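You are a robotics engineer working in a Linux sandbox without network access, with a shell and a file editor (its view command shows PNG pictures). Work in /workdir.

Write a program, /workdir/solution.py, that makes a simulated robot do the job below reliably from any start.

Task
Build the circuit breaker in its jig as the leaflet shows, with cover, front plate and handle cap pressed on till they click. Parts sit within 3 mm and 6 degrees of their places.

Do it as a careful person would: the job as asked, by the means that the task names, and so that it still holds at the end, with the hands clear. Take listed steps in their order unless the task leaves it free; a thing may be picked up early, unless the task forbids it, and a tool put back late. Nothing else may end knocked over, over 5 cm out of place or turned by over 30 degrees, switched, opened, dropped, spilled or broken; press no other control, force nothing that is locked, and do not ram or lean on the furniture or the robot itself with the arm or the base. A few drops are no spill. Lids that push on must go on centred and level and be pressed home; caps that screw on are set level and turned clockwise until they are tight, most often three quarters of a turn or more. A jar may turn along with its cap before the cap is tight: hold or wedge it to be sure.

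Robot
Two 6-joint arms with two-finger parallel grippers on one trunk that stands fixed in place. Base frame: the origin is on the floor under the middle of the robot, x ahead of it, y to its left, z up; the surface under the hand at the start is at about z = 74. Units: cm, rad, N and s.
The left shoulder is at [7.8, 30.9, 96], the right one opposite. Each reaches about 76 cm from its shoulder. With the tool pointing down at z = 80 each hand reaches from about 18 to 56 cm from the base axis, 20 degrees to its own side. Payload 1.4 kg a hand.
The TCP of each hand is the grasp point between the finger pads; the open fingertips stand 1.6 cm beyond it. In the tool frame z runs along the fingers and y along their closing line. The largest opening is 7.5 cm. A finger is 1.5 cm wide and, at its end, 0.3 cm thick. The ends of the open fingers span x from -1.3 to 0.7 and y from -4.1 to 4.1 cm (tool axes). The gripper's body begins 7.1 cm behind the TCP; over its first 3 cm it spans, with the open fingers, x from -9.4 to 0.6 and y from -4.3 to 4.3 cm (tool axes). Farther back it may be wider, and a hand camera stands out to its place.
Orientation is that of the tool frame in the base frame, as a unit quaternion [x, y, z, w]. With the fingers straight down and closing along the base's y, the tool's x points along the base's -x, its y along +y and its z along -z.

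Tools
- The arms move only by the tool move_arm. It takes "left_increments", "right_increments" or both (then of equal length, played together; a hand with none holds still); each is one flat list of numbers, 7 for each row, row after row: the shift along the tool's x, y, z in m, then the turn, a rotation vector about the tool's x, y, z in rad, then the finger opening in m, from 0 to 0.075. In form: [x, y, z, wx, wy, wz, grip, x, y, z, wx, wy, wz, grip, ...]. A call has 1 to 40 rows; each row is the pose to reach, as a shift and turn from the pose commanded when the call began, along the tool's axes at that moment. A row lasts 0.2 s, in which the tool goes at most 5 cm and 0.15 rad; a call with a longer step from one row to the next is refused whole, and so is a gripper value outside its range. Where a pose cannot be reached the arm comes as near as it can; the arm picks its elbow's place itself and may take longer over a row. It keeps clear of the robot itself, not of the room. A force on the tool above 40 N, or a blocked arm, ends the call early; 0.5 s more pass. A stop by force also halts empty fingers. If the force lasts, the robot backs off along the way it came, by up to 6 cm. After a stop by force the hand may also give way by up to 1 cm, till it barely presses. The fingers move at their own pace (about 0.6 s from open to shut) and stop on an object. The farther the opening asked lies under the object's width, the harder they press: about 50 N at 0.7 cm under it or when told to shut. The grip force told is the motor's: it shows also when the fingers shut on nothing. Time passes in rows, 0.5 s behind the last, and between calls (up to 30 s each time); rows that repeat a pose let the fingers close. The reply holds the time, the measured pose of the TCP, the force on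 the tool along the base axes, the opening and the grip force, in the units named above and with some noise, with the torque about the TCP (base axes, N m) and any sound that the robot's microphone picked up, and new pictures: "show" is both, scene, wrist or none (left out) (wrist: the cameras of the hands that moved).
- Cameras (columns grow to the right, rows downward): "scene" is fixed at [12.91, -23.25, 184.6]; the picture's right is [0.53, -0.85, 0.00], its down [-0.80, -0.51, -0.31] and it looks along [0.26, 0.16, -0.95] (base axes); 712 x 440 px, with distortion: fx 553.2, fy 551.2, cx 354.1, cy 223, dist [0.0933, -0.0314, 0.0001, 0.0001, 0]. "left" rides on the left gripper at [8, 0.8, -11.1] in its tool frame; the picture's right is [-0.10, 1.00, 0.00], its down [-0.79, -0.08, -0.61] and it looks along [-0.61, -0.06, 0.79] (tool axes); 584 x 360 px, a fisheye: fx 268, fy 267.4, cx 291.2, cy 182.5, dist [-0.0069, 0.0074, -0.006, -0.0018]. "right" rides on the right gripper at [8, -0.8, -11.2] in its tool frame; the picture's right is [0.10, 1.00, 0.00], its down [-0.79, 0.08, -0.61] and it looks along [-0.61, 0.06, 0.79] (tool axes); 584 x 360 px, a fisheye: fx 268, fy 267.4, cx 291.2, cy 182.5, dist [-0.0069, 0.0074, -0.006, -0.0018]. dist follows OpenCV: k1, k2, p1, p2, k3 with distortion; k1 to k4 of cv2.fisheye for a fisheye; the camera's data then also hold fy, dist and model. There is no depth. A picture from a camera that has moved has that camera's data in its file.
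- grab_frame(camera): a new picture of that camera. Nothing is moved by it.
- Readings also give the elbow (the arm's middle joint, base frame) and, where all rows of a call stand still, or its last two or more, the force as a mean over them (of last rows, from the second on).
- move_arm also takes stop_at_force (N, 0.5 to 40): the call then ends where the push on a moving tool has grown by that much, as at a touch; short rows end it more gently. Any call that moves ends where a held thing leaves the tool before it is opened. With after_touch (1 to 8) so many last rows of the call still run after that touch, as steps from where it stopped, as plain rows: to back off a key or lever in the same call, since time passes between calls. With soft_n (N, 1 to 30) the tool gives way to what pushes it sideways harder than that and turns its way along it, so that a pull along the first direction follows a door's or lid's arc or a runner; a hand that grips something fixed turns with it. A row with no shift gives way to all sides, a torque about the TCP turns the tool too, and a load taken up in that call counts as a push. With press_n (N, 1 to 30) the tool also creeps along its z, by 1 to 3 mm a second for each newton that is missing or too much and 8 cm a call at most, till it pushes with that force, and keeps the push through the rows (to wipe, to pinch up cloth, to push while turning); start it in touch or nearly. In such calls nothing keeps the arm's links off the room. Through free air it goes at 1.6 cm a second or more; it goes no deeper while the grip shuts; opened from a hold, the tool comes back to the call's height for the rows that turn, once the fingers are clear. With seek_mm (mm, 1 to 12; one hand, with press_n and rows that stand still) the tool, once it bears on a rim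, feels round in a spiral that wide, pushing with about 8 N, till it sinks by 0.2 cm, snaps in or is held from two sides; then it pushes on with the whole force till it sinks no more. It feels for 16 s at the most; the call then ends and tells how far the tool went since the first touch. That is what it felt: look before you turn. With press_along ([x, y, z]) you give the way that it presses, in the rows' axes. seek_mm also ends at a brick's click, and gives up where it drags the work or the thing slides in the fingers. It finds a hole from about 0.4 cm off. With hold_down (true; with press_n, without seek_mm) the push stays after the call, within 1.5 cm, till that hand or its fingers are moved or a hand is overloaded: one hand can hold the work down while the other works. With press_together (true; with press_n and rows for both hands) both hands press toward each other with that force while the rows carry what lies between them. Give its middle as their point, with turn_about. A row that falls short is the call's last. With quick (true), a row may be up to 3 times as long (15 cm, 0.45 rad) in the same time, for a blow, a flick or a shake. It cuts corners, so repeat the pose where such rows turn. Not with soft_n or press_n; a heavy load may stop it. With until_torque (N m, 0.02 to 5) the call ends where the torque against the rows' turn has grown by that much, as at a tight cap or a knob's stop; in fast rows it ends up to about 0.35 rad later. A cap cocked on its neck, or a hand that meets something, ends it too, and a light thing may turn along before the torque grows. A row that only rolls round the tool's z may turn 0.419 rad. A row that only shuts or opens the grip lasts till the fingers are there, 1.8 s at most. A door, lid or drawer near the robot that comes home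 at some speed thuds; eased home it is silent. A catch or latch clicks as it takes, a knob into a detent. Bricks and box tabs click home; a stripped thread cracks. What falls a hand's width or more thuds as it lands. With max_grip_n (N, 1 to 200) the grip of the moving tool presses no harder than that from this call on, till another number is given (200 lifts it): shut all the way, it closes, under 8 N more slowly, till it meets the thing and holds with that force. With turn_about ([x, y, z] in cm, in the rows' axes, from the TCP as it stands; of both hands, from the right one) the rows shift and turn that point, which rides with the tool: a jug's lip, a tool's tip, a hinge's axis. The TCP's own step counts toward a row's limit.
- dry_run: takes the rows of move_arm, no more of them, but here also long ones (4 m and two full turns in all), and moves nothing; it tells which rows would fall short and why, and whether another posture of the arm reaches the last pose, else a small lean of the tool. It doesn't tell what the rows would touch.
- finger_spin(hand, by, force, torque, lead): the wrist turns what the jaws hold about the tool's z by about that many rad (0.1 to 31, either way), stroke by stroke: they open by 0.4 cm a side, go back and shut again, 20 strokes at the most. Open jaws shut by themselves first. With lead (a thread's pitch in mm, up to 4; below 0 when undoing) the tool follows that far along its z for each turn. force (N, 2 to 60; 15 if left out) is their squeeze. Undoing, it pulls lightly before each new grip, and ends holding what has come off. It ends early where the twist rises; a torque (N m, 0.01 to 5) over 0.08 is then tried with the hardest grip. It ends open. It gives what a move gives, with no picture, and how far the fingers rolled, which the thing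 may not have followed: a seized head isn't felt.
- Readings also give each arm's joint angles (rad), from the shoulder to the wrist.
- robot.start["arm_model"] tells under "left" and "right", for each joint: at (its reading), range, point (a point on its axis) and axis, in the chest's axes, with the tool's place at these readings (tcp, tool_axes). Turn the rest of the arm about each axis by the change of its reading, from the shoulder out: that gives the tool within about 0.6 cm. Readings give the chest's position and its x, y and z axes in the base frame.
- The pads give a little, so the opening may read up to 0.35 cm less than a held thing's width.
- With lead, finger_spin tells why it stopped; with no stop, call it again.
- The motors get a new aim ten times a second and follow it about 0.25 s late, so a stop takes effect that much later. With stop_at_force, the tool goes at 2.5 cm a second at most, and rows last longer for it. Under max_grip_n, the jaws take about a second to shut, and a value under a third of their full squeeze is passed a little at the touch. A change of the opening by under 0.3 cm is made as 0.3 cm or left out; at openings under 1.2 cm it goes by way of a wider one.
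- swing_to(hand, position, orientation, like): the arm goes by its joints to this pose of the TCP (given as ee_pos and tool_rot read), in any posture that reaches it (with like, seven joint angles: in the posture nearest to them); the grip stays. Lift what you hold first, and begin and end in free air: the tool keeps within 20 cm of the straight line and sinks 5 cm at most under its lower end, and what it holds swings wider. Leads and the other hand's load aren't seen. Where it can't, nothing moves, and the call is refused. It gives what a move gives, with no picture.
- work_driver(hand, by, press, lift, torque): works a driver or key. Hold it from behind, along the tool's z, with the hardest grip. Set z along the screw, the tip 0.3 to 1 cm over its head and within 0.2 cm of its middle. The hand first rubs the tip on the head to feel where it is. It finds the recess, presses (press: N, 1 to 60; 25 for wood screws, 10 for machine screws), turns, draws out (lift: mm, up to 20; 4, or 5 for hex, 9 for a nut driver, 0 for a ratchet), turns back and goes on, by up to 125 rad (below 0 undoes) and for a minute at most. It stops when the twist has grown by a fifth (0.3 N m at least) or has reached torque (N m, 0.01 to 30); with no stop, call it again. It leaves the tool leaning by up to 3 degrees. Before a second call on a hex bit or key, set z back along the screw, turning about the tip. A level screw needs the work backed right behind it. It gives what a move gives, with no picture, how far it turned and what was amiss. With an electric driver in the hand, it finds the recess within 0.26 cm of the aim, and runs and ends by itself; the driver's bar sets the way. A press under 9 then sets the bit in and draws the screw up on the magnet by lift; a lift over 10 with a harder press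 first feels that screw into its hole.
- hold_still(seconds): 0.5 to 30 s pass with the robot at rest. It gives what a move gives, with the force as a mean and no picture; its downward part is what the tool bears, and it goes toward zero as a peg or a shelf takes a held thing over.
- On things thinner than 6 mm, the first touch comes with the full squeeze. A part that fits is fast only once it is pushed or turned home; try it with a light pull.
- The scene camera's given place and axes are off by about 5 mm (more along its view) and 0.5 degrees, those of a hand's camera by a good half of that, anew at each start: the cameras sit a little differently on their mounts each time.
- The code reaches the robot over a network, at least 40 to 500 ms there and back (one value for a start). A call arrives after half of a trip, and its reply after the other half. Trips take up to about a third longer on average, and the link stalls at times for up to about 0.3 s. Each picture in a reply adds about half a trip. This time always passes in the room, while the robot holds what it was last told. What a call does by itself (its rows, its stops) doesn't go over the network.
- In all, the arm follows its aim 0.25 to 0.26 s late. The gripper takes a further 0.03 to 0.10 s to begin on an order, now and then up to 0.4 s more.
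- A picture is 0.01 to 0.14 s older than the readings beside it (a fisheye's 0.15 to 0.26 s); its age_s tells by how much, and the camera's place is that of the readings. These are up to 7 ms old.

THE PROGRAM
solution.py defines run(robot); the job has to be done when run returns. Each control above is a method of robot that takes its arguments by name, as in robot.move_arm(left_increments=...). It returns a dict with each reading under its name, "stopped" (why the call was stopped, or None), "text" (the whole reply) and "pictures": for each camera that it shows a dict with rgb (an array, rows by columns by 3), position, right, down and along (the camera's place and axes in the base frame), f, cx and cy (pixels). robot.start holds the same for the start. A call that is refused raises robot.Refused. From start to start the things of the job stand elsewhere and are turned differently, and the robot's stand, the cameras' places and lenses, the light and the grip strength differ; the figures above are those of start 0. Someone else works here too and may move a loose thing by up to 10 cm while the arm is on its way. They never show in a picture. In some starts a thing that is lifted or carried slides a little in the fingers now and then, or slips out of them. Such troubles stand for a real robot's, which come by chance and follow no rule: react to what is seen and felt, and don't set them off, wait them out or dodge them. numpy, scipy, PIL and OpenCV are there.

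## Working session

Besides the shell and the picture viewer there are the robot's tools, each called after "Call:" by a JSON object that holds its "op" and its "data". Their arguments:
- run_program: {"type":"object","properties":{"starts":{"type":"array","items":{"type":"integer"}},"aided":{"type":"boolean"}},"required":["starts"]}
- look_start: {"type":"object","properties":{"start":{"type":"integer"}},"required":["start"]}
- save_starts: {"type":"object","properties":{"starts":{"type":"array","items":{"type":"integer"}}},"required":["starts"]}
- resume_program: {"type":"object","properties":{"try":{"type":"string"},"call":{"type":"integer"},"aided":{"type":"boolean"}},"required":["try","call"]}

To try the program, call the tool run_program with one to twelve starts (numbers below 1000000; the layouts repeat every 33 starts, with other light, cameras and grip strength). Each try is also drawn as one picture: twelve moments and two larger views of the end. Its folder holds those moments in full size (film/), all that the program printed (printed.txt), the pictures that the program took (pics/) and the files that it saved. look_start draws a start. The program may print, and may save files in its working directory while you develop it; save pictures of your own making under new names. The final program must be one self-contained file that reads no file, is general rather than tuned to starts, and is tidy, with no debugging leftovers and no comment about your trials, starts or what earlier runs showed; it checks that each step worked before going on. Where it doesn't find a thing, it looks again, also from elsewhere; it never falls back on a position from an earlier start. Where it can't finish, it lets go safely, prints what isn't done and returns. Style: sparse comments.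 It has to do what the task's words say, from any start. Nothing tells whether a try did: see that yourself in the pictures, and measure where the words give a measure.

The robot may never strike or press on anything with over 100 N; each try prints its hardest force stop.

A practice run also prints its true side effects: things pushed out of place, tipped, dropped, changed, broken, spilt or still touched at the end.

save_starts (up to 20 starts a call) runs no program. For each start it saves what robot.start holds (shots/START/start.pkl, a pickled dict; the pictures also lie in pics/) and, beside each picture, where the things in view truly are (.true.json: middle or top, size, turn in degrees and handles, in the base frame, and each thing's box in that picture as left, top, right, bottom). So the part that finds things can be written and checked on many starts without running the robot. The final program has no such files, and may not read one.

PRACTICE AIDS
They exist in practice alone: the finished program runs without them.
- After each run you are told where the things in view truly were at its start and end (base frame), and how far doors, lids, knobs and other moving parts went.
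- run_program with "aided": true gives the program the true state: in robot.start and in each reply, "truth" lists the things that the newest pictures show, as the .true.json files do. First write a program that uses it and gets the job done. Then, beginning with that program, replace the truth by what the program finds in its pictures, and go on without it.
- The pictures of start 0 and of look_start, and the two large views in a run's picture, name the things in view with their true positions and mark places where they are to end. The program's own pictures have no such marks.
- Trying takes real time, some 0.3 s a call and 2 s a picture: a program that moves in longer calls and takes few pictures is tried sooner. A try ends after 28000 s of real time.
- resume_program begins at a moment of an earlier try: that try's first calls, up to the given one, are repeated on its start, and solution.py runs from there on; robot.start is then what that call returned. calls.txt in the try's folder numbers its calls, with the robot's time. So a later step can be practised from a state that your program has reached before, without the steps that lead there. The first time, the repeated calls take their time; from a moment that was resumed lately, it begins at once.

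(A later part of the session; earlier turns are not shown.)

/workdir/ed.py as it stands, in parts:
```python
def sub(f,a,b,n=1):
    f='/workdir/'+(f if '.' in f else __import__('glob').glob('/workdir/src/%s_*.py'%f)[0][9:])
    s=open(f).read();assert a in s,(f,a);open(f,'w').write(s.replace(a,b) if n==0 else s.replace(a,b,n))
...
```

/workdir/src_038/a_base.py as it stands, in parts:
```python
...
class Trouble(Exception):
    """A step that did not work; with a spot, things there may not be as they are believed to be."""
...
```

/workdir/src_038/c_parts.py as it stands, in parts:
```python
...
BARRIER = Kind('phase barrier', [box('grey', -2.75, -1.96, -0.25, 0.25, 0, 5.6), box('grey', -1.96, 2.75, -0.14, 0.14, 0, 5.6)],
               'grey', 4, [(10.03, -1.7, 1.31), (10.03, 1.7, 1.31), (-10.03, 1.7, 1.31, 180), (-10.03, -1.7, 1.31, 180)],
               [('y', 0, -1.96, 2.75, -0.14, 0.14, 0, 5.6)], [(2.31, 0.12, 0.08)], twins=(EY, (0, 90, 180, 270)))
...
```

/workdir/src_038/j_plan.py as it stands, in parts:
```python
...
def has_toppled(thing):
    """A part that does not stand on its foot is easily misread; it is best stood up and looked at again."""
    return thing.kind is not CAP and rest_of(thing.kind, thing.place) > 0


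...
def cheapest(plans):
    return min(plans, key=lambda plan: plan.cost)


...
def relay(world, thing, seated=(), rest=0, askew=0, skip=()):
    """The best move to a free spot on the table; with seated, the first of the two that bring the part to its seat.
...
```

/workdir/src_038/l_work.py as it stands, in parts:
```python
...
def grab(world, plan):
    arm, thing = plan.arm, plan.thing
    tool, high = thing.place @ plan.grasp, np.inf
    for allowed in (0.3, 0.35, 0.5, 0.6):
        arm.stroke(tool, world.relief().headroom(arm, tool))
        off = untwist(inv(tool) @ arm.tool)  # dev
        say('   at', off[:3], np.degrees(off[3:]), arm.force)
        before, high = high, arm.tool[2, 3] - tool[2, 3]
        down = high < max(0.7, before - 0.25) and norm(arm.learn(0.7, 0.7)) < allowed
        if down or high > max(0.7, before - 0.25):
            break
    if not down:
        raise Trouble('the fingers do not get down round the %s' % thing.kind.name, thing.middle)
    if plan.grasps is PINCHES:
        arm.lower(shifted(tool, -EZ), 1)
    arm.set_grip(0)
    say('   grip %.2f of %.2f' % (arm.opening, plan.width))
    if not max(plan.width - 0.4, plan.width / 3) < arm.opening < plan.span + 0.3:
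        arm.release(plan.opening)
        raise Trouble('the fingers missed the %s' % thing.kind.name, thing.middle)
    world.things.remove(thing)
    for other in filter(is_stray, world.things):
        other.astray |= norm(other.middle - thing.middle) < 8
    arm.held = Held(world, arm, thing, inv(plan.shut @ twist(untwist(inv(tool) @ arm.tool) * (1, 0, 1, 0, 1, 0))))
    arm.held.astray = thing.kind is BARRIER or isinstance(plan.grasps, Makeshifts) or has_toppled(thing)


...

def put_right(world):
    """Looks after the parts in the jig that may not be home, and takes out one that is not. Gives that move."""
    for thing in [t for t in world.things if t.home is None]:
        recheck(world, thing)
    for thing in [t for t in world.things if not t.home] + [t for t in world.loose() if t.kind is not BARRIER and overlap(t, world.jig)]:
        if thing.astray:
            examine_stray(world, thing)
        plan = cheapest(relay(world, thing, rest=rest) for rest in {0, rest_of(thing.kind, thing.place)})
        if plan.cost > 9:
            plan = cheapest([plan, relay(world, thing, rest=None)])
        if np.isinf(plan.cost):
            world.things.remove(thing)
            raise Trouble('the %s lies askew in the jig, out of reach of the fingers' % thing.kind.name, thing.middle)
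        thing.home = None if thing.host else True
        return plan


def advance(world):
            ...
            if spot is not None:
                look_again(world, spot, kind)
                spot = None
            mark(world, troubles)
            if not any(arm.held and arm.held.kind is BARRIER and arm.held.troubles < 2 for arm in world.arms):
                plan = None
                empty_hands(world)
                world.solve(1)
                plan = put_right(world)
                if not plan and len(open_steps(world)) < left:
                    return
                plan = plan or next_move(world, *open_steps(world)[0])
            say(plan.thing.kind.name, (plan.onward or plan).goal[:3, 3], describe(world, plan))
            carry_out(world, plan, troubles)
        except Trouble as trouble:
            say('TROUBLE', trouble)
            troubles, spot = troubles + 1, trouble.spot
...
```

```bash
cd /workdir; tail -n 75 runs/039_start158/say.txt | cut -c1-200
```

```text
282    at [-0.04 -0.05 -0.11] [ 0.7   0.05 -0.09] [ 0.  -0.4  0.6]
283    grip 5.05 of 4.25
284 TROUBLE the fingers missed the trip unit
291    still there? cover [ 29.21 -26.06  76.61] 2.08 [0.8]
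291    still there? trip unit [ 34.32 -13.73  78.65] 1.55 [0.67 0.86 0.78]
291    stray trip unit 0.75 494 [ 34.37 -13.62  78.63] [0.08 0.85 0.52]
291    looked; missing []
291 MARK 6
301    astray trip unit 1.48 [ 34.38 -13.7   78.72] [0.07 0.85 0.52] | 0.81 [ 34.34 -13.66  78.74] [ 0.07 -0.84 -0.54] | 1.14 [ 34.29 -13.35  78.23] [0.02 0.8  0.6 ] | 0.53 [ 35.44 -14.18  78.53] [-0.
301 trip unit [ 34.45 -37.85  75.51] trip [ 34. -14.] Rz6/21>[ 34. -38.]=1.8
303    rehearsed [0.03 0.07 0.22]
304    sight 0.76+0.71 [-0.05 -0.16  0.18] 0.8
305    at [ 0.04 -0.02  0.2 ] [-0.02  0.18  0.01] [-0.3  0.2  1.1]
306    grip 5.05 of 4.25
307 TROUBLE the fingers missed the trip unit
313    still there? cover [ 29.21 -26.06  76.61] 2.08 [0.8]
313    still there? trip unit [ 34.43 -13.79  78.62] 1.56 [0.69 0.87 0.81]
313    stray trip unit 0.74 491 [ 34.36 -13.59  78.6 ] [0.07 0.85 0.52]
313    looked; missing []
313 MARK 7
323    astray trip unit 1.49 [ 34.38 -13.66  78.72] [0.07 0.85 0.52] | 0.85 [ 34.35 -13.57  78.69] [ 0.07 -0.85 -0.53] | 1.37 [ 34.31 -14.21  79.31] [0.1  0.84 0.53] | 0.58 [ 35.33 -13.79  78.14] [-0.
323 trip unit [ 52.66 -28.45  75.51] trip [ 34. -14.] Rz25/29>[ 53. -28.]=1.8
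325    rehearsed [-0.05 -0.03  0.07]
326    sight 0.65+0.70 [ 0.09 -0.21  0.1 ] 1.4
327    at [ 0.06 -0.06  0.1 ] [ 0.18 -0.05  0.09] [-0.5 -0.1  1.3]
328    grip 5.05 of 4.25
329 TROUBLE the fingers missed the trip unit
335    still there? cover [ 29.21 -26.06  76.61] 2.10 [0.81]
335    still there? trip unit [ 34.48 -13.8   78.6 ] 1.57 [0.69 0.88 0.81]
335    stray trip unit 0.71 465 [ 34.37 -13.68  78.67] [0.07 0.85 0.52]
335    looked; missing []
335 MARK 8
345    astray trip unit 1.49 [ 34.36 -13.68  78.7 ] [0.06 0.85 0.52] | 0.83 [ 34.34 -13.63  78.71] [ 0.07 -0.84 -0.54] | 0.55 [ 35.44 -14.15  78.51] [-0.58  0.03 -0.81] | 0.60 [ 35.32 -13.84  78.13] [
345 trip unit [38.84  3.95 75.51] trip [ 34. -14.] Rz6/22>[39.  4.]=1.9
347    rehearsed [0.05 0.1  0.04]
348    sight 0.86+0.67 [-0.14 -0.09  0.07] 1.3
349    at [-0.   -0.03  0.03] [ 0.02 -0.01 -0.19] [-0.6  1.6  0.5]
350    grip 5.02 of 4.25
351 TROUBLE the fingers missed the trip unit
357    still there? cover [ 29.21 -26.06  76.61] 2.06 [0.8]
357    still there? trip unit [ 34.29 -13.77  78.66] 1.56 [0.69 0.87 0.78]
357    stray trip unit 0.73 502 [ 34.34 -13.58  78.62] [0.08 0.86 0.51]
357    looked; missing []
357 MARK 9
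367    astray trip unit 1.46 [ 34.31 -13.76  78.81] [0.08 0.85 0.52] | 0.81 [ 34.29 -13.68  78.77] [ 0.08 -0.85 -0.53] | 0.54 [ 35.37 -14.17  78.55] [-0.58  0.02 -0.82] | 0.55 [ 35.34 -13.89  78.2 ] [
367 trip unit [ 35.87 -36.74  75.51] trip [ 34. -14.] Rz25/35>[ 36. -37.]=1.9
369    rehearsed [ 0.01 -0.04  0.15]
370    sight 1.01+0.73 [-0.24 -0.18  0.29] 1.2
371    at [-0.13  0.02  0.1 ] [-0.19 -0.16 -0.1 ] [ 0.1  0.4 -0.1]
372    grip 5.05 of 4.25
373 TROUBLE the fingers missed the trip unit
379    still there? cover [ 29.21 -26.06  76.61] 2.07 [0.8]
379    still there? trip unit [ 34.15 -13.76  78.62] 1.58 [0.87 0.68 0.79]
379    stray trip unit 0.76 501 [ 34.3  -13.65  78.66] [0.07 0.86 0.5 ]
379    looked; missing []
379 MARK 10
389    astray trip unit 1.47 [ 34.27 -13.77  78.82] [0.07 0.86 0.51] | 0.81 [ 34.24 -13.68  78.79] [ 0.07 -0.85 -0.53] | 0.53 [ 35.33 -14.18  78.55] [-0.57  0.02 -0.82] | 0.69 [ 34.03 -13.13  77.87] [
389 trip unit [ 38.84 -38.98  75.51] trip [ 34. -14.] Rz16/27>[ 39. -39.]=1.9
391    rehearsed [-0.05 -0.    0.07]
392    sight 0.94+0.71 [-0.26 -0.13  0.25] 0.5
393    at [-0.09  0.06 -0.02] [-0.03  0.01 -0.23] [0.8 0.1 1. ]
394    grip 5.05 of 4.25
395 TROUBLE the fingers missed the trip unit
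401    still there? cover [ 29.21 -26.06  76.61] 2.08 [0.8]
401    still there? trip unit [ 34.09 -13.78  78.66] 1.58 [0.72 0.87 0.77]
401    stray trip unit 0.73 504 [ 34.3  -13.65  78.68] [0.08 0.86 0.5 ]
401    looked; missing []
401 MARK 11
411    astray trip unit 1.48 [ 34.26 -13.69  78.74] [0.05 0.86 0.5 ] | 0.69 [ 34.43 -13.37  78.33] [ 0.14 -0.86 -0.49] | 0.54 [ 34.64 -13.18  78.28] [ 0.29 -0.95 -0.09] | 0.70 [ 34.64 -13.58  78.48] [
411 trip unit [29.02 35.67 75.51] trip [ 34. -14.] Lz25/28>[29. 36.]=2.1
414    rehearsed [-0.05  0.03  0.01]
415    sight 0.94+0.68 [-0.04  0.05  0.31] -1.8
416    at [-0.03 -0.01  0.03] [-0.58  0.02 -0.33] [ 0.5 -1.1  0.7]
417    grip 5.05 of 4.25
418 TROUBLE the fingers missed the trip unit
```

```bash
cd /workdir; cat ed.py; cat build.sh; cat devlog.py | head -70; sed -n 1,200p src/f_arm.py
```

```text
def sub(f,a,b,n=1):
    f='/workdir/'+(f if '.' in f else __import__('glob').glob('/workdir/src/%s_*.py'%f)[0][9:])
    s=open(f).read();assert a in s,(f,a);open(f,'w').write(s.replace(a,b) if n==0 else s.replace(a,b,n))
def between(f,a,b,new):
    f='/workdir/'+(f if '.' in f else __import__('glob').glob('/workdir/src/%s_*.py'%f)[0][9:])
    s=open(f).read();i=s.index(a);j=s.index(b,i+1) if b else len(s);open(f,'w').write(s[:i]+new+s[j:])
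#!/bin/bash
cd /workdir; cat src/*.py "$@" > solution.py


import pickle, time, traceback, sys, os
np.set_printoptions(precision=2,suppress=True,linewidth=170)
LINES=[];WORLDS=[]
_init=World.__init__
def _new(w,r): _init(w,r);WORLDS.append(w)
World.__init__=_new
def say(*a):
    line='%d '%(TAP.n if 'TAP' in globals() else 0)+' '.join(map(str,a))
    if 'TAP' in globals(): TAP.said.write(line+'\n');TAP.said.flush()
    if globals().get('LOUD') or 'TAP' in globals() and a[0] in('TROUBLE','   DOES NOT SIT'): print(line)
def describe(w,p):
    g=p.grasp;a=p.thing.place@g;b=(w.all(JIG)[0].place@p.goal if p.drop is not None else p.goal)@g
    return '%s %s %s%s%.0f/%.0f%s=%.1f'%(p.thing.kind.name[:4],p.thing.middle[:2].round(),p.arm.side[0].upper(),'xyz'[np.abs(g[:3,1]).argmax()],tilt(a@DOWN),tilt(b@DOWN),'>%s'%p.goal[:2,3].round() if p.drop is None else 'd%.1f'%p.drop if p.drop>0 else '',p.cost)+(' then '+describe(w,p.onward) if p.onward else '')
class Tap:
    def __init__(s, robot):
        s.r=robot;s.start=robot.start;s.Refused=robot.Refused;s.n=s.pictures=0;s.f=open('log.stream','wb');s.said=open('say.txt','w')
    def put(s,*x): pickle.dump(x,s.f);s.f.flush()
    def __getattr__(s, name):
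        def call(**kw):
            if WORLDS: s.put('states',s.n,pickle.dumps(freeze(WORLDS[-1],True)))
            r=getattr(s.r,name)(**kw);s.put('log',s.n,(name,kw,dict(r)));s.n+=1;s.pictures+=name=='grab_frame';return r
        return call
def records(f):
    with open(f,'rb') as h:
        while True:
            try: yield pickle.load(h)
            except (EOFError,pickle.UnpicklingError): return
def freeze(w,light=False):
    things=list({id(t):t for t in w.things+[s.thing for s in w.sightings]+[t.host for t in w.things if t.host]}.values())
    ix=lambda t:[id(x) for x in things].index(id(t))
    return dict(things=[(t.kind.name,t.local.copy(),ix(t.host) if t.host else None,t in w.things,{k:v for k,v in vars(t).items() if k not in('kind','local','host')}) for t in things],
        arms=[{k:(v if k!='held' or not v else (v.kind.name,{k:x for k,x in vars(v).items() if k not in('kind','look','mask')})) for k,v in vars(a).items() if k not in('robot','chain','latest')} for a in w.arms],
        sightings=[(w.arms.index(s.arm),ix(s.thing),{k:v for k,v in vars(s).items() if k not in('arm','thing')}) for s in w.sightings if not light],
        more={k:v for k,v in vars(w).items() if k not in('arms','things','sightings') and not(light and k=='inland')})
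def thaw(w,d):
    K={k.name:k for k in globals().values() if isinstance(k,Kind) and k is not FULL_RACK}
    T=[Thing(K[n],l) for n,l,*_ in d['things']]
    for t,(_,_,h,_,m) in zip(T,d['things']): t.host=None if h is None else T[h];vars(t).update(m)
    w.things=[t for t,x in zip(T,d['things']) if x[3]];w.sightings=[]
    for a,v in zip(w.arms,d['arms']):
        vars(a).update(v)
        if 'command' not in v: a.command=a.chain.forward(a.q+a.lag)
        if a.held: n,m=a.held;a.held=Held.__new__(Held);vars(a.held).update(m);a.held.kind=K[n]
    for a,t,v in d['sightings']:
        s=Sighting.__new__(Sighting);vars(s).update(v);s.arm,s.thing=w.arms[a],T[t];w.sightings.append(s)
    vars(w).update(d['more'])
    if w.inland is not None: w.inland=w.inland.astype(np.float32)
    elif w.all(JIG): w.inland=np.maximum(GROUND[...,0]-w.jig.middle[0]+20,0)
    return w
def mark(w,tag):
    say('MARK',tag)
    if 'TAP' in globals():
        d=freeze(w);d['more']['inland']=d['more']['inland'].astype(np.float16);TAP.put('marks',TAP.n,(tag,d))
if 'run' in globals():
  _run=run
  def run(robot):
    global TAP
    import resource
    TAP=Tap(robot);t0=time.time();c0=time.process_time()
    if robot.start.get('time_s',9)>1:
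        for line in open('/workdir/resume.txt'):
            f,n=line.split();n=int(n)
        print('resumed',f,n)
        if os.path.exists('/workdir/runs/%s/log.stream'%f): R=records('/workdir/runs/%s/log.stream'%f)
        else:
            d=pickle.load(open('/workdir/runs/%s/log.pkl'%f,'rb'));R=[('start',0,d['start'])]+[('log',k,x) for k,x in enumerate(d['log'])]+[('marks',k,x) for k,x in d['marks'].items()];del d
        for what,k,x in R:
            if k<n or what=='marks' and k==n: TAP.put(what,k,x)


# ---------------------------------------------------------------- an arm

SLIDING = np.array([5, 12, 4, 5, 5, 6]) / 1000  # how far a moving joint trails its command
DOWNWARD = np.array([-1, 1, 1, -1, -1, -1])  # the way that each joint turns at the end of a downward stroke
LEAD, RUN_UP = SLIDING * DOWNWARD, np.array([25, 25, 30, 40, 25, 25]) / 1000 * DOWNWARD
STIFFNESS = np.array([80, 80, 80, 10, 10, 10])  # N m a rad
OPEN, FIRM = 7.5, (20, 29, 36)


class Arm:
    """One arm. Its errors: joint offsets (6), sag (4), place of its base (6) and of its camera (6)."""

    def __init__(self, robot, side):
        self.robot, self.side, self.chain = robot, side, Chain(robot.start, side)
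        self.errors, self.trim, self.overshoot, self.grip = np.zeros(22), np.zeros(3), 0.15, OPEN
        self.held, self.latest, self.clicked, self.arrived, self.last_held = None, None, False, True, np.eye(4)
        self.note(robot.start)
        self.command = self.reading
        self.told_mount = self.mount = inv(self.reading) @ View(robot.start['pictures'][side]).told

    def note(self, reply):
        self.reading = pose(reply[self.side + '_ee_pos'], Rotation.from_quat(reply[self.side + '_tool_rot']).as_matrix())
        self.q, self.opening = self.chain.inverse(self.reading), reply[self.side + '_opening']
        self.force = np.array(reply[self.side + '_wrist_force'])
        if self.held:
            self.last_held = self.tool @ self.held.place

    def stand(self, errors):
        return pose(self.chain.base) @ twist(errors[10:16]) @ pose(-self.chain.base)

    def true(self, q, errors=None, loads=None):
        errors = self.errors if errors is None else errors
        loads = self.chain.loads(q) if loads is None else loads
        return self.stand(errors) @ self.chain.forward(q + errors[:6] + loads * np.r_[0, errors[6:10], 0])

    def aim(self, t):
        """The joint readings at which the tool truly is at t."""
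        q = bent = self.chain.inverse(inv(self.stand(self.errors)) @ t) - self.errors[:6]
        for _ in range(2):
            q = bent - self.chain.loads(q) * np.r_[0, self.errors[6:10], 0]
        return q

    def room(self, t):
        return self.chain.room(self.aim(t))

    @property
    def tool(self):
        return self.true(self.q)

    @property
    def eye(self):
        return twist(self.errors[16:]) @ self.mount

    def picture(self):
        view = View(self.robot.grab_frame(camera=self.side)['pictures'][self.side])
        view.arm, view.opening, view.held, view.beside = self, self.opening, self.held, []
        view.q = self.chain.inverse(view.told @ inv(self.told_mount))
        self.locate(view)
        self.latest = view
        return view

    def locate(self, view):
        view.tool = self.true(view.q)
        view.place = view.tool @ self.eye

    def play(self, path, grip=None):
        """Commands these joint angles, one a row."""
        self.grip = self.grip if grip is None else float(np.clip(grip, 0, OPEN))
        path = np.vstack([self.chain.inverse(self.command), self.chain.within(path)])
        pieces = (self.lengths(path) / 4.3).astype(int) + 1
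        poses = self.chain.forward(np.vstack([np.linspace(a, b, n + 1)[1:] for a, b, n in zip(path, path[1:], pieces)]))
        for part in np.array_split(poses, (len(poses) + 39) // 40):
            rows = np.c_[untwist(inv(self.command) @ part), np.full(len(part), self.grip)] / (100, 100, 100, 1, 1, 1, 100)
            try:
                reply = self.robot.move_arm(**{self.side + '_increments': rows.ravel().tolist()})
            except self.robot.Refused as refusal:
                raise Trouble('a move was refused: %s' % refusal)
            self.note(reply)
            self.clicked |= any(sound in str(reply.get('heard')) for sound in ('snap', 'click'))
            if 'heard' in reply or reply['stopped']:  # dev
                say('   HEARD', reply.get('heard'), reply['stopped'])
            short = re.search(r'out of reach.*?row (\d+)', reply['text'])
            if short:  # dev
                say('   SHORT', reply['text'][short.start():][:150].split('\n')[0])
            self.command = part[int(short[1]) - 1 if short else -1]
            if reply['stopped']:
                self.command, self.trim = self.reading, np.zeros(3)
            self.arrived = not (short or reply['stopped'])
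            if not self.arrived:
                break
        if self.held and (self.opening < self.held.width / 2 or 'left the tool' in str(reply['stopped'])):
            kind, self.held = self.held.kind, None
            raise Trouble('the %s slipped out of the fingers' % kind.name, self.tool[:3, 3])

    def follow(self, path, speed, grip=None):
        """Runs along a path of joint readings, leading each joint by its friction."""
        lead, last, rows = np.zeros(6), self.q, []
        for q in self.timed(path, speed):
            moving = np.abs(q - last) > 0.0015
            lead, last = np.where(moving, np.sign(q - last) * SLIDING, lead), np.where(moving, q, last)
            rows.append(q + lead)
        self.play(np.array(rows + rows[-1:]), grip)

    def lengths(self, path):
        t = self.chain.forward(path)
        steps = untwist(inv(t[:-1]) @ t[1:])
        return np.maximum(np.linalg.norm(steps[:, :3], axis=1), np.linalg.norm(steps[:, 3:], axis=1) * 30)

    def timed(self, path, speed):
        """Rows along a finely given path, easing in and out; speed in cm a row."""
        along = np.r_[0, np.cumsum(self.lengths(path) + 1e-9)]
        count = int(along[-1] / speed) + 1
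        pace = np.r_[0.3, 0.65, np.ones(count - 1), 0.65, 0.3] if count > 1 else np.ones(1)
        marks = np.cumsum(pace) / pace.sum() * along[-1]
        return np.stack([np.interp(marks, along, joint) for joint in path.T], 1)

    def line(self, a, b):
        shift, swing = b[:3, 3] - a[:3, 3], rotvec(b[:3, :3] @ a[:3, :3].T)
        shares = np.linspace(0, 1, int(norm(shift) + 20 * norm(swing)) + 2)
        return self.aim(np.array([pose(a[:3, 3] + s * shift, rot(s * swing) @ a[:3, :3]) for s in shares]))

    def slide(self, t, speed=2.0):
        self.follow(self.line(self.tool, t), speed)

    def descent(self, t, length):
        return self.aim(np.array([shifted(t, EZ * h) for h in np.r_[np.linspace(length, 0, int(length / 0.4) + 2), 0]]))

    def stroke(self, t, length):
        """Comes down to a pose from that far above it, each joint from the same side every time."""
        down = self.descent(t, length)
        up = self.line(self.tool, shifted(self.tool, EZ * max(t[2, 3] + length - self.tool[2, 3], 0)))
        way = self.timed(np.vstack([up, np.linspace(up[-1], down[0] - RUN_UP, 20)]), 1.8)
        self.play(np.vstack([way, down[0] - np.outer((1, 0.65, 0.3), RUN_UP), down]) + LEAD)

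    def lower(self, t, length):
        self.play(self.descent(t, length)[1:] + LEAD)

    def learn(self, across, down=0.0):
        """Takes shares of how far the last stroke has missed as an error in what is believed to be commanded."""
        meant = self.chain.forward(self.chain.inverse(self.command) - LEAD)
        miss = np.clip(self.reading[:3, 3] - meant[:3, 3], (-1.2, -1.2, -0.45), 1.2)
        if self.arrived:
            trim = np.clip(self.trim + miss * (across, across, down), -0.8, 0.8)
            self.command = shifted(self.command, trim - self.trim) @ pose(r=rot(untwist(inv(meant) @ self.reading)[3:] * down / 4))
            self.trim = trim
        return miss

    def rehearse(self, t):
        for _ in range(3):
            self.stroke(t, 1.2)
            miss, self.trim = self.learn(0.7, 0.9), np.zeros(3)
            say('   rehearsed', miss)
            if norm(miss[:2]) < 0.35 and abs(miss[2]) < 0.44:
                break

    def levers(self, point):
        """The torque of each joint for each newton that the hand pushes down with at a point."""
        q = self.q + self.errors[:6]
        pivots = np.vstack([self.chain.base, self.chain.joints(q)])[[0, 1, 2, 3, 4, 4]]
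        return (self.chain.axes(q) * np.cross(apply(inv(self.stand(self.errors)), point) - pivots, -EZ)).sum(1) / 100

    def give(self, point, force):
        """How far the arm yields at a point to such a push."""
        return 100 * force * (self.levers(point) ** 2 / STIFFNESS).sum()

    def press(self, point, forces):
        """Pushes straight down at a point, harder each time till it clicks: each joint's spring is loaded with its share."""
        start, levers, load, gain = self.q + LEAD, self.levers(point), 3, 1
        for force in forces:
            self.play(start + np.outer(np.r_[np.linspace(load, force * gain, 7), [force * gain] * 3], levers / STIFFNESS))
            say('   pressed', force, self.force, self.clicked)
            if self.clicked:
                break
            load, gain = force * gain, np.clip(gain * force / max(norm(self.force), 1), 0.7, 1.3)
        self.relax()

    def relax(self):
        path = np.array([self.chain.inverse(self.command), self.q])
        self.play(np.linspace(*path, int(self.lengths(path)[0] / 2.5) + 2)[1:])

        for _ in range(3):
            self.play(np.tile(self.chain.inverse(self.command), (2, 1)), opening)
            if self.arrived:
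                break

    def release(self, opening):
        """Opens the fingers, but does not leave them wedged between other things."""
        self.held, shut = None, self.opening
        self.set_grip(opening)
        if self.opening < self.grip - 0.08: say('   WEDGED', self.opening, self.grip)  # dev
        if self.opening < self.grip - 0.08:
            self.set_grip(max(self.opening - 0.3, (self.opening + shut) / 2 + 0.03))
```

```bash
cd /workdir; cat src/i_find.py
```

```text
# ---------------------------------------------------------------- finding things

SURVEY = {'right': [(30, -48), (54, -46), (58, -20), (31, -18)], 'left': [(31, 10), (58, 10), (54, 36), (30, 36)]}


def grounded(view, shape, t, rest=np.eye(4)):
    """The place on the table, on the same line of sight."""
    eye, middle = view.place[:3, 3], apply(t, shape.centre)
    level = turn(EZ, heading(t @ inv(rest))) @ rest
    height = TABLE + apply(rest, shape.centre)[2]
    return shifted(level, eye + (middle - eye) * (height - eye[2]) / (middle[2] - eye[2]) - apply(level, shape.centre))


def find_mount(arm, views):
    """Corrects the camera's place on the hand from the outline of the fingers."""
    shifts = []
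    for view in views:
        view.place = arm.told_mount
        fit = Fit(view, [(hand(round(view.opening, 1), 'black'), np.eye(4))], np.r_[[0.3] * 3, [0.006] * 3],
                  (10, 8, 6, 4, 3, 2), pose(view.place[:3, 3]))
        shifts.append(untwist(fit.place))
    arm.mount = inv(twist(np.median(shifts, 0))) @ arm.told_mount


def sight_jig(world, view, near, reach):
    view.arm.locate(view)
    hidden = world.scene(view, world.things)
    near = grounded(view, JIG.shape, search(view, JIG.shape, [near], reach, hidden)[0][1])
    near = search(view, JIG.shape, [shifted(near, EZ * z) @ turn(EZ, a) for a in (-8, 0, 8) for z in (-2, 0, 2)], 2, hidden)[0][1]
    fit = Fit(view, [(JIG.shape, near)] + hidden, (2, 2, 2, 0.08, 0.08, 0.08), (8, 6, 4, 3, 2, 2))
    if fit.score > 0.6 and fit.seen > 300:
        if not world.all(JIG):
            world.things.append(Thing(JIG, grounded(view, JIG.shape, fit.place)))
        world.sightings.append(Sighting(view, world.jig, fit))
        world.solve(6)
        return True


def find_jig(world, views):
    found = []
    for view in views:
        view.arm.locate(view)
        for x, y in itertools.product((38, 54), (-28, -12, 4)):
            score, t = search(view, JIG.shape, [pose((x, y, TABLE))], 10, world.scene(view))[0]
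            found.append((score, view, grounded(view, JIG.shape, t)))
    return any(sight_jig(world, view, t, 3) for _, view, t in sorted(found, key=lambda f: -f[0])[:4])


def survey(world):
    """Pictures of the whole table, and of the jig from several sides to learn the errors of the arms."""
    views = []
    for arm in world.arms[::-1]:
        mine = [v for x, y in SURVEY[arm.side] for v in world.look(arm, (x, y, TABLE), 31)]
        find_mount(arm, mine)
        if not world.all(JIG) and not find_jig(world, mine):
            mine += [v for y in (-30, -10, 10) for v in world.look(arm, (46, y, TABLE), 36, 30)]
            if not find_jig(world, mine):
                raise Trouble('the jig is not to be seen')
        jig = world.jig
        for far, roll, lean in ((28, 0, 0), (24, 80, 0), (22, 0, 20), (24, -80, 0)):
            for view in world.look(arm, jig.middle, far, roll, lean):
                sight_jig(world, view, jig.place, 7)
                mine.append(view)
        views += mine
    return views


CELL = 0.25
GROUND = np.stack(np.meshgrid(np.arange(16, 90, CELL), np.arange(-76, 60, CELL), [TABLE], indexing='ij'), -1)[:, :, 0]


def clutter(world, views, height):
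    """For each spot of the table, the share of the views in which something unknown shows there in place of the mat."""
    mat, other, points = np.zeros(GROUND.shape[:2]), np.zeros(GROUND.shape[:2]), GROUND + (0, 0, height)
    for view in views:
        view.arm.locate(view)
        eye, (h, w) = view.place[:3, 3], view.rgb.shape[:2]
        coarse = np.stack(np.meshgrid(np.arange(0, w, 3), np.arange(0, h, 3)), -1)
        known = (cast(world.scene(view), eye, view.rays(coarse))[3] >= 0).reshape(coarse.shape[:2])
        known = cv2.dilate(known.astype(np.uint8), np.ones((3, 3), np.uint8))
        uv, far = view.pixels(points).reshape(*mat.shape, 2), np.linalg.norm(points - eye, axis=2)
        weight = (view.inside(uv) & (far < 52) & (view.sample(uv / 3, known) == 0)) * (30 / far) ** 4
        r, g, b = np.moveaxis(view.sample(uv) + 6, -1, 0)
        green = (g > 1.28 * r) & (g > 1.08 * b) & (g < 1.6 * b) & (g > 45)
        mat, other = mat + weight * green, other + weight * ~green
    return (other / (mat + other + 0.02)).astype(np.float32), (mat / (mat + other + 0.02)).astype(np.float32)


def find_leaflet(world, views):
    other, mat = clutter(world, views, 0.3)
    u, v = np.meshgrid(np.arange(-52, 53) * CELL, np.arange(-100, 101) * CELL, indexing='ij')
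    found = []
    for angle in np.radians(np.arange(-24, 25, 1.0)):
        x, y = u * np.cos(angle) + v * np.sin(angle), np.abs(v * np.cos(angle) - u * np.sin(angle))
        mask = (np.abs(x) < 2) * (y < 21) * np.sign(x) + (x > 0) * (x < 2) * (np.abs(y - 21.3) < 2) * np.sign(21.3 - y) * 3
        match = cv2.matchTemplate(other - mat, mask.astype(np.float32), cv2.TM_CCORR) / np.abs(mask).sum()
        i, j = np.unravel_index(match.argmax(), match.shape)
        found.append((match[i, j], pose(GROUND[i + 52, j + 100], rot(EZ * angle))))
    score, place = max(found, key=lambda f: f[0])
    if score > 0.45:
        world.things.append(Thing(LEAFLET, place))


def inland(mat):
    """How far each spot lies within the outline of the mat."""
    table = np.zeros(mat.shape, np.uint8)
    plain = cv2.erode((mat > 0.7).astype(np.uint8), np.ones((5, 5), np.uint8))
    pieces = cv2.findContours(plain, cv2.RETR_EXTERNAL, cv2.CHAIN_APPROX_SIMPLE)[0]
    if pieces:
        least = max(map(cv2.contourArea, pieces)) / 10
        cv2.fillConvexPoly(table, cv2.convexHull(np.vstack([p for p in pieces if cv2.contourArea(p) >= least])), 1)
    return cv2.distanceTransform(table, cv2.DIST_L2, 3) * CELL


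def blobs(world, views, margin=0.7):
    """Spots on the mat where something stands that is not known yet."""
    other, mat = clutter(world, views, 0.5)
    within = inland(mat)
    other = np.maximum(other * (within > 1), 0.8 * clutter(world, views, 4)[0] * (within > 4))
    other *= np.min([np.linalg.norm((GROUND - arm.chain.base)[..., :2], axis=2) for arm in world.arms], 0) < 78
    for leaflet in world.all(LEAFLET):
        x, y, _ = np.moveaxis(apply(inv(leaflet.place), GROUND), -1, 0)
        other *= (x < -margin) | (np.abs(y) > 22.3 + margin)
    smooth, wide, spots = cv2.GaussianBlur(other, (0, 0), 3), cv2.GaussianBlur(other, (0, 0), 8), []
    smooth += wide
    while len(spots) < 60 and smooth.max() > 0.45:
        i, j = np.unravel_index(smooth.argmax(), smooth.shape)
        spots.append(GROUND[i, j])
        cv2.circle(smooth, (int(j), int(i)), int(12 + 30 * max(wide[i, j] - 0.6, 0)), 0, -1)
    return spots


def clearest(world, views, point, radius, skip=()):
    probes = point + np.array([(0, 0, 0), (1, 0, 0), (-1, 0, 0), (0, 1, 0), (0, -1, 0)]) * radius * 0.7
    ranks = []
    for view in views:
        eye = view.place[:3, 3]
        far = np.linalg.norm(probes - eye, axis=1)
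        clear = view.inside(view.pixels(probes)) & (far < 56)
        if clear.any():
            clear &= cast(world.scene(view, skip), eye, (probes - eye) / far[:, None])[0] > far - 0.5
        ranks.append(clear.mean() ** 2 * 20 / far[0] * (clear.mean() > 0.5))
    return [views[i] for i in np.argsort(ranks)[::-1] if ranks[i] > 0]


def shows(view, paint, point, radius):
    steps = np.linspace(-radius, radius, 41) * view.focal[0] / norm(point - view.place[:3, 3])
    seen = hues(view.sample(view.pixels(point) + np.stack(np.meshgrid(steps, steps), -1)))
    return (np.minimum(misfit(seen, paint, 0), misfit(seen, paint, 1)) < 0.8).mean() * 4 * radius ** 2 > 0.5


def judge(world, thing, views, reach=0.7, skip=()):
    """How well the views agree with a thing, by colours and by edges, and each view's fit."""
    shape, scores, fits = thing.kind.shape, [], []
    for view in views:
        hidden = world.scene(view, [thing, *skip])
        likeness, guess = search(view, shape, [thing.place], reach, hidden)[0]
        fit = Fit(view, [(shape, thing.place)] + hidden, (0.6, 0.6, 0.15, 0.008, 0.008, 0.15), (4, 3, 2, 2), guess=guess)
        scores.append(likeness + fit.score)
        fits.append(fit)
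    return np.mean(scores), fits


def recognise(world, views, kind, spot, reach, rests, skip=()):
    """The best reading of what stands at a spot as a thing of this kind: (score, thing, sightings)."""
    shape, best, tried = kind.shape, (0, None, []), []
    views = clearest(world, views, spot + EZ * 1.5, shape.radius, skip)[:3]
    if not any(shows(view, kind.marker, spot + EZ * 1.5, shape.radius + reach / 2) for view in views):
        return best
    for view, rest in itertools.product(views[:2], rests):
        poses = [turn(EZ, a) @ rest for a in range(0, 360, 15)]
        poses = [shifted(t, spot - apply(t, shape.centre) * (1, 1, 0)) for t in poses]
        found = search(view, shape, poses, reach, world.scene(view, skip))
        for likeness, t in found[:6]:
            t = grounded(view, shape, t, rest)
            if likeness > max(found[0][0] - 0.2, best[0] - 1.25, 0.1) and not any(alike(kind, t, u, 1.2, 0.4) for u in tried):
                tried.append(t)
                thing = Thing(kind, t)
                thing.local = grounded(view, shape, judge(world, thing, [view], 0.3, skip)[1][0].place, rest)
                score, fits = judge(world, thing, views, 1.0, skip)
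                if score > best[0]:
                    best = score, thing, [Sighting(v, thing, f) for v, f in zip(views, fits) if f.score > 0.5]
        if not tried and rest is rests[-1]:
            break
    return best


def alike(kind, a, b, length, angle):
    steps = untwist(inv(a) @ b @ np.array(kind.turns))
    return ((np.linalg.norm(steps[:, :3], axis=1) < length) & (np.linalg.norm(steps[:, 3:], axis=1) < angle)).any()


def observe(world, view, things, farthest=36):
    """Adds what the view tells about these things to the calibration."""
    view.arm.locate(view)
    for thing in things:
        if norm(thing.middle - view.place[:3, 3]) < farthest and view.inside(view.pixels(thing.middle))[0]:
            fit = world.fit(view, thing)
            if fit.score > 0.6 and fit.seen > 12:
                world.sightings.append(Sighting(view, thing, fit))


def footprint(thing):
    return cv2.convexHull(apply(thing.place, thing.kind.shape.points)[:, :2].astype(np.float32))


def overlap(a, b):
    return cv2.intersectConvexConvex(footprint(a), footprint(b))[0] > 0.25 * min(cv2.contourArea(footprint(t)) for t in (a, b))


def missing(world):
    held = [arm.held.kind for arm in world.arms if arm.held]
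    return [k for k in [RACK] + ORDER if len(world.all(k)) + held.count(k) < k.count]


def detect(world, views, fallen=False):
    """Finds the things that are still missing in these views."""
    for least in (1.2, 1.0, 0.85):
        kinds = [k for k in missing(world) if k is not BARRIER]
        if not kinds:
            return
        found = []
        for spot, kind in itertools.product(blobs(world, views), kinds):
            rests = kind.rests if fallen or kind is CAP else kind.rests[:1]
            found.append(recognise(world, views, FULL_RACK if kind is RACK else kind, spot, 1.5 + kind.shape.radius * 0.4, rests))
        for score, thing, sightings in sorted(found, key=lambda f: -f[0]):
            if thing and thing.kind is FULL_RACK:
                thing.kind = RACK
            if score > least and thing.kind in missing(world) and not any(
                    overlap(thing, t) for t in world.things if t.kind is not LEAFLET):
                world.things.append(thing)
                world.sightings += sightings
                if thing.kind is RACK:
                    slots = turn(EZ, 180 * (abs(heading(thing.place)) > 90))
                    world.things += [Thing(BARRIER, slots @ seat, thing, True) for seat in RACK.seats]
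        world.solve(3)


ATTITUDES = np.array([turn(EZ, yaw) @ turn(EX, lean) @ turn(EZ, spin) for lean in range(0, 181, 30) for yaw in range(0, 360, 18)
                      for spin in range(0, 360, {0: 360, 90: 30, 180: 360}.get(lean, 45))])


def free_fit(world, views, kind, place, spread=(1, 1, 1, 0.3, 0.3, 0.3), skip=()):
    (view, others), *more = [(view, world.scene(view, skip)) for view in views]
    shape = SQUARE if kind is BARRIER else kind.shape
    return Fit(view, [(shape, place)] + others, spread, (14, 10, 8, 6, 4, 3, 2, 2), pose(apply(place, shape.centre)), more=more)


def stray_fits(world, views, kind, spot, reach):
    """The readings of the views as a part near a spot, which may stand, lean or lie, on the table or on other things."""
    shape, relief = kind.shape, world.relief()
    views, faces = clearest(world, views, spot + EZ * 6, shape.radius)[:4], np.prod(shape.hi - shape.lo) / (shape.hi - shape.lo)
    highest = -relief.over(spot + lattice(-reach, reach, -reach, reach, 0, 0, 1), relief.wide)
    for view, floors in itertools.product(views[:3], ((0.2, 1.5), (3, 4.5, 6, 7.5))[:1 + (highest > 2)]):
        eye, scene = view.place[:3, 3], world.scene(view)
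        poses = pose(spot + EZ * (np.mean(floors) + 1.7)) @ ATTITUDES @ pose(-shape.centre)
        found = search(view, shape, poses, reach, scene, 14, scene)
        found.sort(key=lambda f: -f[0] * np.abs((spot - eye) @ f[1][:3, :3]) @ faces)
        for (likeness, t), floor in itertools.product(found[:6], floors):
            ray = apply(t, shape.centre) - eye
            t = shifted(t, ray * (TABLE + floor - apply(t, shape.points)[:, 2].min()) / ray[2])
            if likeness > 0.2 and abs(relief.over(apply(t, shape.marks), relief.wide) + 3) < 4.5:
                yield free_fit(world, views, kind, t)


def plausible(world, relief, kind, place):
    """Whether a part could be there: over the mat and not sunk into other things."""
    middle, sunk = apply(place, kind.shape.centre), relief.over(apply(place, kind.shape.marks)[:, None], relief.fine) < -1
    on_mat = world.inland.flat[np.linalg.norm(GROUND - middle, axis=2).argmin()] > 0
    return on_mat and sunk.mean() < 0.35 and all(norm(middle - t.middle) > 0.8 for t in world.things)


def detect_stray(world, views, kind, spots):
    """Finds a part in whatever attitude, near these spots or wherever something unknown shows."""
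    spots = [(spot * (1, 1, 0) + EZ * TABLE, 4) for spot in blobs(world, views)] + [(spot * (1, 1, 0) + EZ * TABLE, 8) for spot in spots]
    relief = world.relief(world.all(RACK) + world.all(BARRIER))
    for fit in sorted((fit for spot in spots for fit in stray_fits(world, views, kind, *spot)), key=lambda f: -f.score * f.seen):
        thing = Thing(kind, fit.place)
        if fit.score * fit.seen < 25 * kind.shape.radius:
            break
        if fit.score > (0.45 if kind is BARRIER else 0.35) and plausible(world, relief, kind, fit.place):
            say('   stray %s %.2f %d' % (kind.name, fit.score, fit.score * fit.seen), thing.middle, fit.place[2, :3])
            world.things.append(thing)
            return True


def as_before(kind, place, before):
    """Barriers and splitter packs look the same upside down: gives the reading that is nearer to how the part was."""
    nearness = place[:3, 1] @ before[:3, 1] + 3 * place[2, 2] * (kind is SPLITTER)
    return place @ pose(2 * kind.shape.centre * EZ) @ turn(EX, 180) if kind in (BARRIER, SPLITTER) and nearness < 0 else place


def detect_missing(world, views, spots, sought):
    known = list(world.things)
    for fallen in (False, True):
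        detect(world, views, fallen)
    while sought in missing(world) and detect_stray(world, views, sought, spots + [t.middle for t in world.all(RACK) if sought is BARRIER]):
        pass
    for thing in [t for t in world.loose() if t not in known]:
        before = min((arm.last_held for arm in world.arms), key=lambda t: norm(t[:3, 3] - thing.middle))
        thing.local, thing.astray = as_before(thing.kind, thing.place, before), True
    say('   looked; missing', [k.name for k in missing(world)])


def take_stock(world):
    views = survey(world)
    find_leaflet(world, views)
    detect(world, views)
    for _ in range(2):
        world.sightings = [s for s in world.sightings if s.thing.kind is JIG]
        for view in views:
            observe(world, view, [t for t in world.things if t.kind not in (JIG, LEAFLET) and not t.host])
        world.solve(3)
    for arm in world.arms[::-1]:
        for view in world.look(arm, world.jig.middle, 32, 0, 40):
            sight_jig(world, view, world.jig.place, 2)
    world.inland = inland(clutter(world, views, 0)[1])
    return views
```

```bash
cd /workdir; python3 - <<'E'
from ed import *
sub('l',"""    if not max(plan.width - 0.4, plan.width / 3) < arm.opening < plan.span + 0.3:
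""","""    leans = thing.kind is not BARRIER and abs((thing.place @ plan.shut)[2, 1]) > 0.15
    if not max(plan.width - 0.4, plan.width / 3) < arm.opening < (plan.opening - 0.15 if leans else plan.span + 0.3):
""")
sub('l',"""    arm.held.astray = thing.kind is BARRIER or isinstance(plan.grasps, Makeshifts) or has_toppled(thing)
""","""    crooked = arm.opening >= plan.span + 0.3
    arm.held.astray = crooked or thing.kind is BARRIER or isinstance(plan.grasps, Makeshifts) or has_toppled(thing)
    if crooked:
        raise Trouble('the %s is held by its corners' % thing.kind.name)
""")
sub('l',"def put_right(world):","def put_right(world, troubles):")
sub('l',"plan = put_right(world)","plan = put_right(world, troubles)")
sub('l',"""        if plan.cost > 9:
            plan = cheapest([plan, relay(world, thing, rest=None)])
""","""        plan.cost += 9 * (troubles > 2 and troubles % 2)
        if plan.cost > 9:
            plan = cheapest([plan, relay(world, thing, rest=None)])
""")
E
./build.sh devlog.py; grep -n MARK runs/039_start158/say.txt | tail -16 | tr '\n' ' '; sed -n '/^199 /,/^235 /p' runs/039_start158/say.txt | cut -c1-170 | head -30; echo "039_start158 199" > resume.txt
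```

```text
102:130 MARK 0 122:147 MARK 0 123:147 MARK 0 143:164 MARK 0 144:164 MARK 0 157:178 MARK 1 175:199 MARK 2 187:221 MARK 3 199:243 MARK 4 211:265 MARK 5 225:291 MARK 6 237:313 MARK 7 249:335 MARK 8 261:357 MARK 9 273:379 MARK 10 285:401 MARK 11 199    still there? contact crossbar [28.2   6.2  75.25] 1.94 [0.78 0.75 0.83]
199    still there? cover [ 29.21 -26.06  76.61] 2.10 [0.84]
199    stray trip unit 0.71 438 [ 34.57 -13.69  78.58] [0.08 0.87 0.48]
199    looked; missing []
199 MARK 2
209    astray trip unit 1.43 [ 34.54 -13.75  78.75] [0.08 0.86 0.5 ] | 0.62 [ 34.55 -13.64  79.02] [ 0.14 -0.73 -0.67] | 0.53 [ 35.63 -14.21  78.56] [-0.56  0.04 -0.83] |
209 trip unit [ 37.65 -36.96  75.51] trip [ 35. -14.] Rz6/19>[ 38. -37.]=1.5
211    rehearsed [ 0.04 -0.02  0.1 ]
212    sight 0.86+0.70 [-0.06 -0.14  0.2 ] 1.0
213    at [-0.09  0.01 -0.03] [-0.01 -0.25  0.07] [0.2 1.1 0.8]
214    grip 5.05 of 4.25
215 TROUBLE the fingers missed the trip unit
221    still there? cover [ 29.21 -26.06  76.61] 2.09 [0.8]
221    still there? trip unit [ 34.63 -13.83  78.58] 1.56 [0.65 0.86 0.78]
221    stray trip unit 0.68 475 [ 34.51 -13.62  78.63] [0.08 0.86 0.5 ]
221    looked; missing []
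221 MARK 3
231    astray trip unit 1.41 [ 34.53 -13.68  78.7 ] [0.08 0.86 0.5 ] | 1.02 [ 34.33 -14.38  79.66] [0.09 0.81 0.58] | 0.55 [ 35.6  -14.15  78.51] [-0.56  0.03 -0.82] | 1.
231 trip unit [ 43.06 -40.23  75.51] trip [ 35. -14.] Rz5/22>[ 43. -40.]=1.5
233    rehearsed [ 0.04  0.05 -0.04]
234    sight 0.92+0.64 [-0.08 -0.13  0.02] 1.0
235    at [ 0.03 -0.05 -0.02] [ 0.01 -0.23 -0.06] [-0.3  0.1  0.6]
```

Call:
{"op": "resume_program", "data": {"try": "039_start158", "call": 199}}

```text
start 158: the program ran to its end; ended at 1814 s after 459 calls; force stops 0; side effects: none; picture: runs/040_start158/film.png
truly, at the start (base frame, cm): fixed contact middle [43.0, 1.6, 75.7], turned -83.0 degrees; splitter pack middle [43.6, -25.3, 76.0], turned -141.0 degrees; trip unit middle [51.9, -22.1, 76.2], turned -95.0 degrees; fixed contact middle [39.8, 8.8, 75.7], turned 19.0 degrees; splitter pack middle [45.6, 6.7, 76.0], turned 169.0 degrees; trip unit middle [43.8, -33.1, 76.2], turned 44.0 degrees; fixed contact middle [25.5, -12.3, 75.7], turned -149.0 degrees; splitter pack middle [52.7, 8.9, 76.0], turned -17.0 degrees; trip unit middle [32.6, -54.3, 76.2], turned 172.0 degrees; contact crossbar middle [29.8, 5.7, 75.3], turned -23.0 degrees; toggle mechanism middle [36.8, 32.5, 77.8], turned -116.0 degrees; alarm switch middle [39.6, -49.1, 75.1], turned -170.0 degrees; shunt release middle [52.6, -45.2, 75.1], turned 95.0 degrees; phase barrier middle [36.1, 24.0, 77.3], turned 0.0 degrees; phase barrier middle [38.7, 24.0, 77.3], turned 0.0 degrees; phase barrier middle [41.3, 24.0, 77.3], turned 0.0 degrees
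truly, at the end (base frame, cm): fixed contact middle [45.2, -6.7, 77.0], turned -90.0 degrees; trip unit middle [34.6, -10.0, 77.5], turned -90.0 degrees; fixed contact middle [45.2, -13.4, 77.0], turned -89.0 degrees; trip unit middle [34.5, -6.6, 77.5], turned -90.0 degrees; fixed contact middle [45.2, -10.1, 77.0], turned -90.0 degrees; trip unit middle [34.6, -13.4, 77.5], turned -90.0 degrees; phase barrier middle [50.1, -11.7, 78.0], turned -90.0 degrees; phase barrier middle [30.0, -11.7, 78.0], turned 90.0 degrees; phase barrier middle [30.0, -8.4, 78.0], turned 90.0 degrees; phase barrier middle [50.1, -8.3, 78.0], turned -90.0 degrees; vented cover middle [40.0, -10.0, 79.3], turned -90.0 degrees; front plate middle [40.0, -10.0, 81.1], turned -90.0 degrees; handle cap middle [40.1, -10.1, 83.1], turned -89.0 degrees
resumed 039_start158 199
215 TROUBLE the trip unit is held by its corners
442 TROUBLE something stands next to the handle cap
465 TROUBLE something stands next to the handle cap
488 TROUBLE the handle cap lies another way round
583 TROUBLE the phase barrier slipped out of the fingers
The circuit breaker is built.
calls 658 pictures 126 real 1205 cpu 146 MB 265
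```

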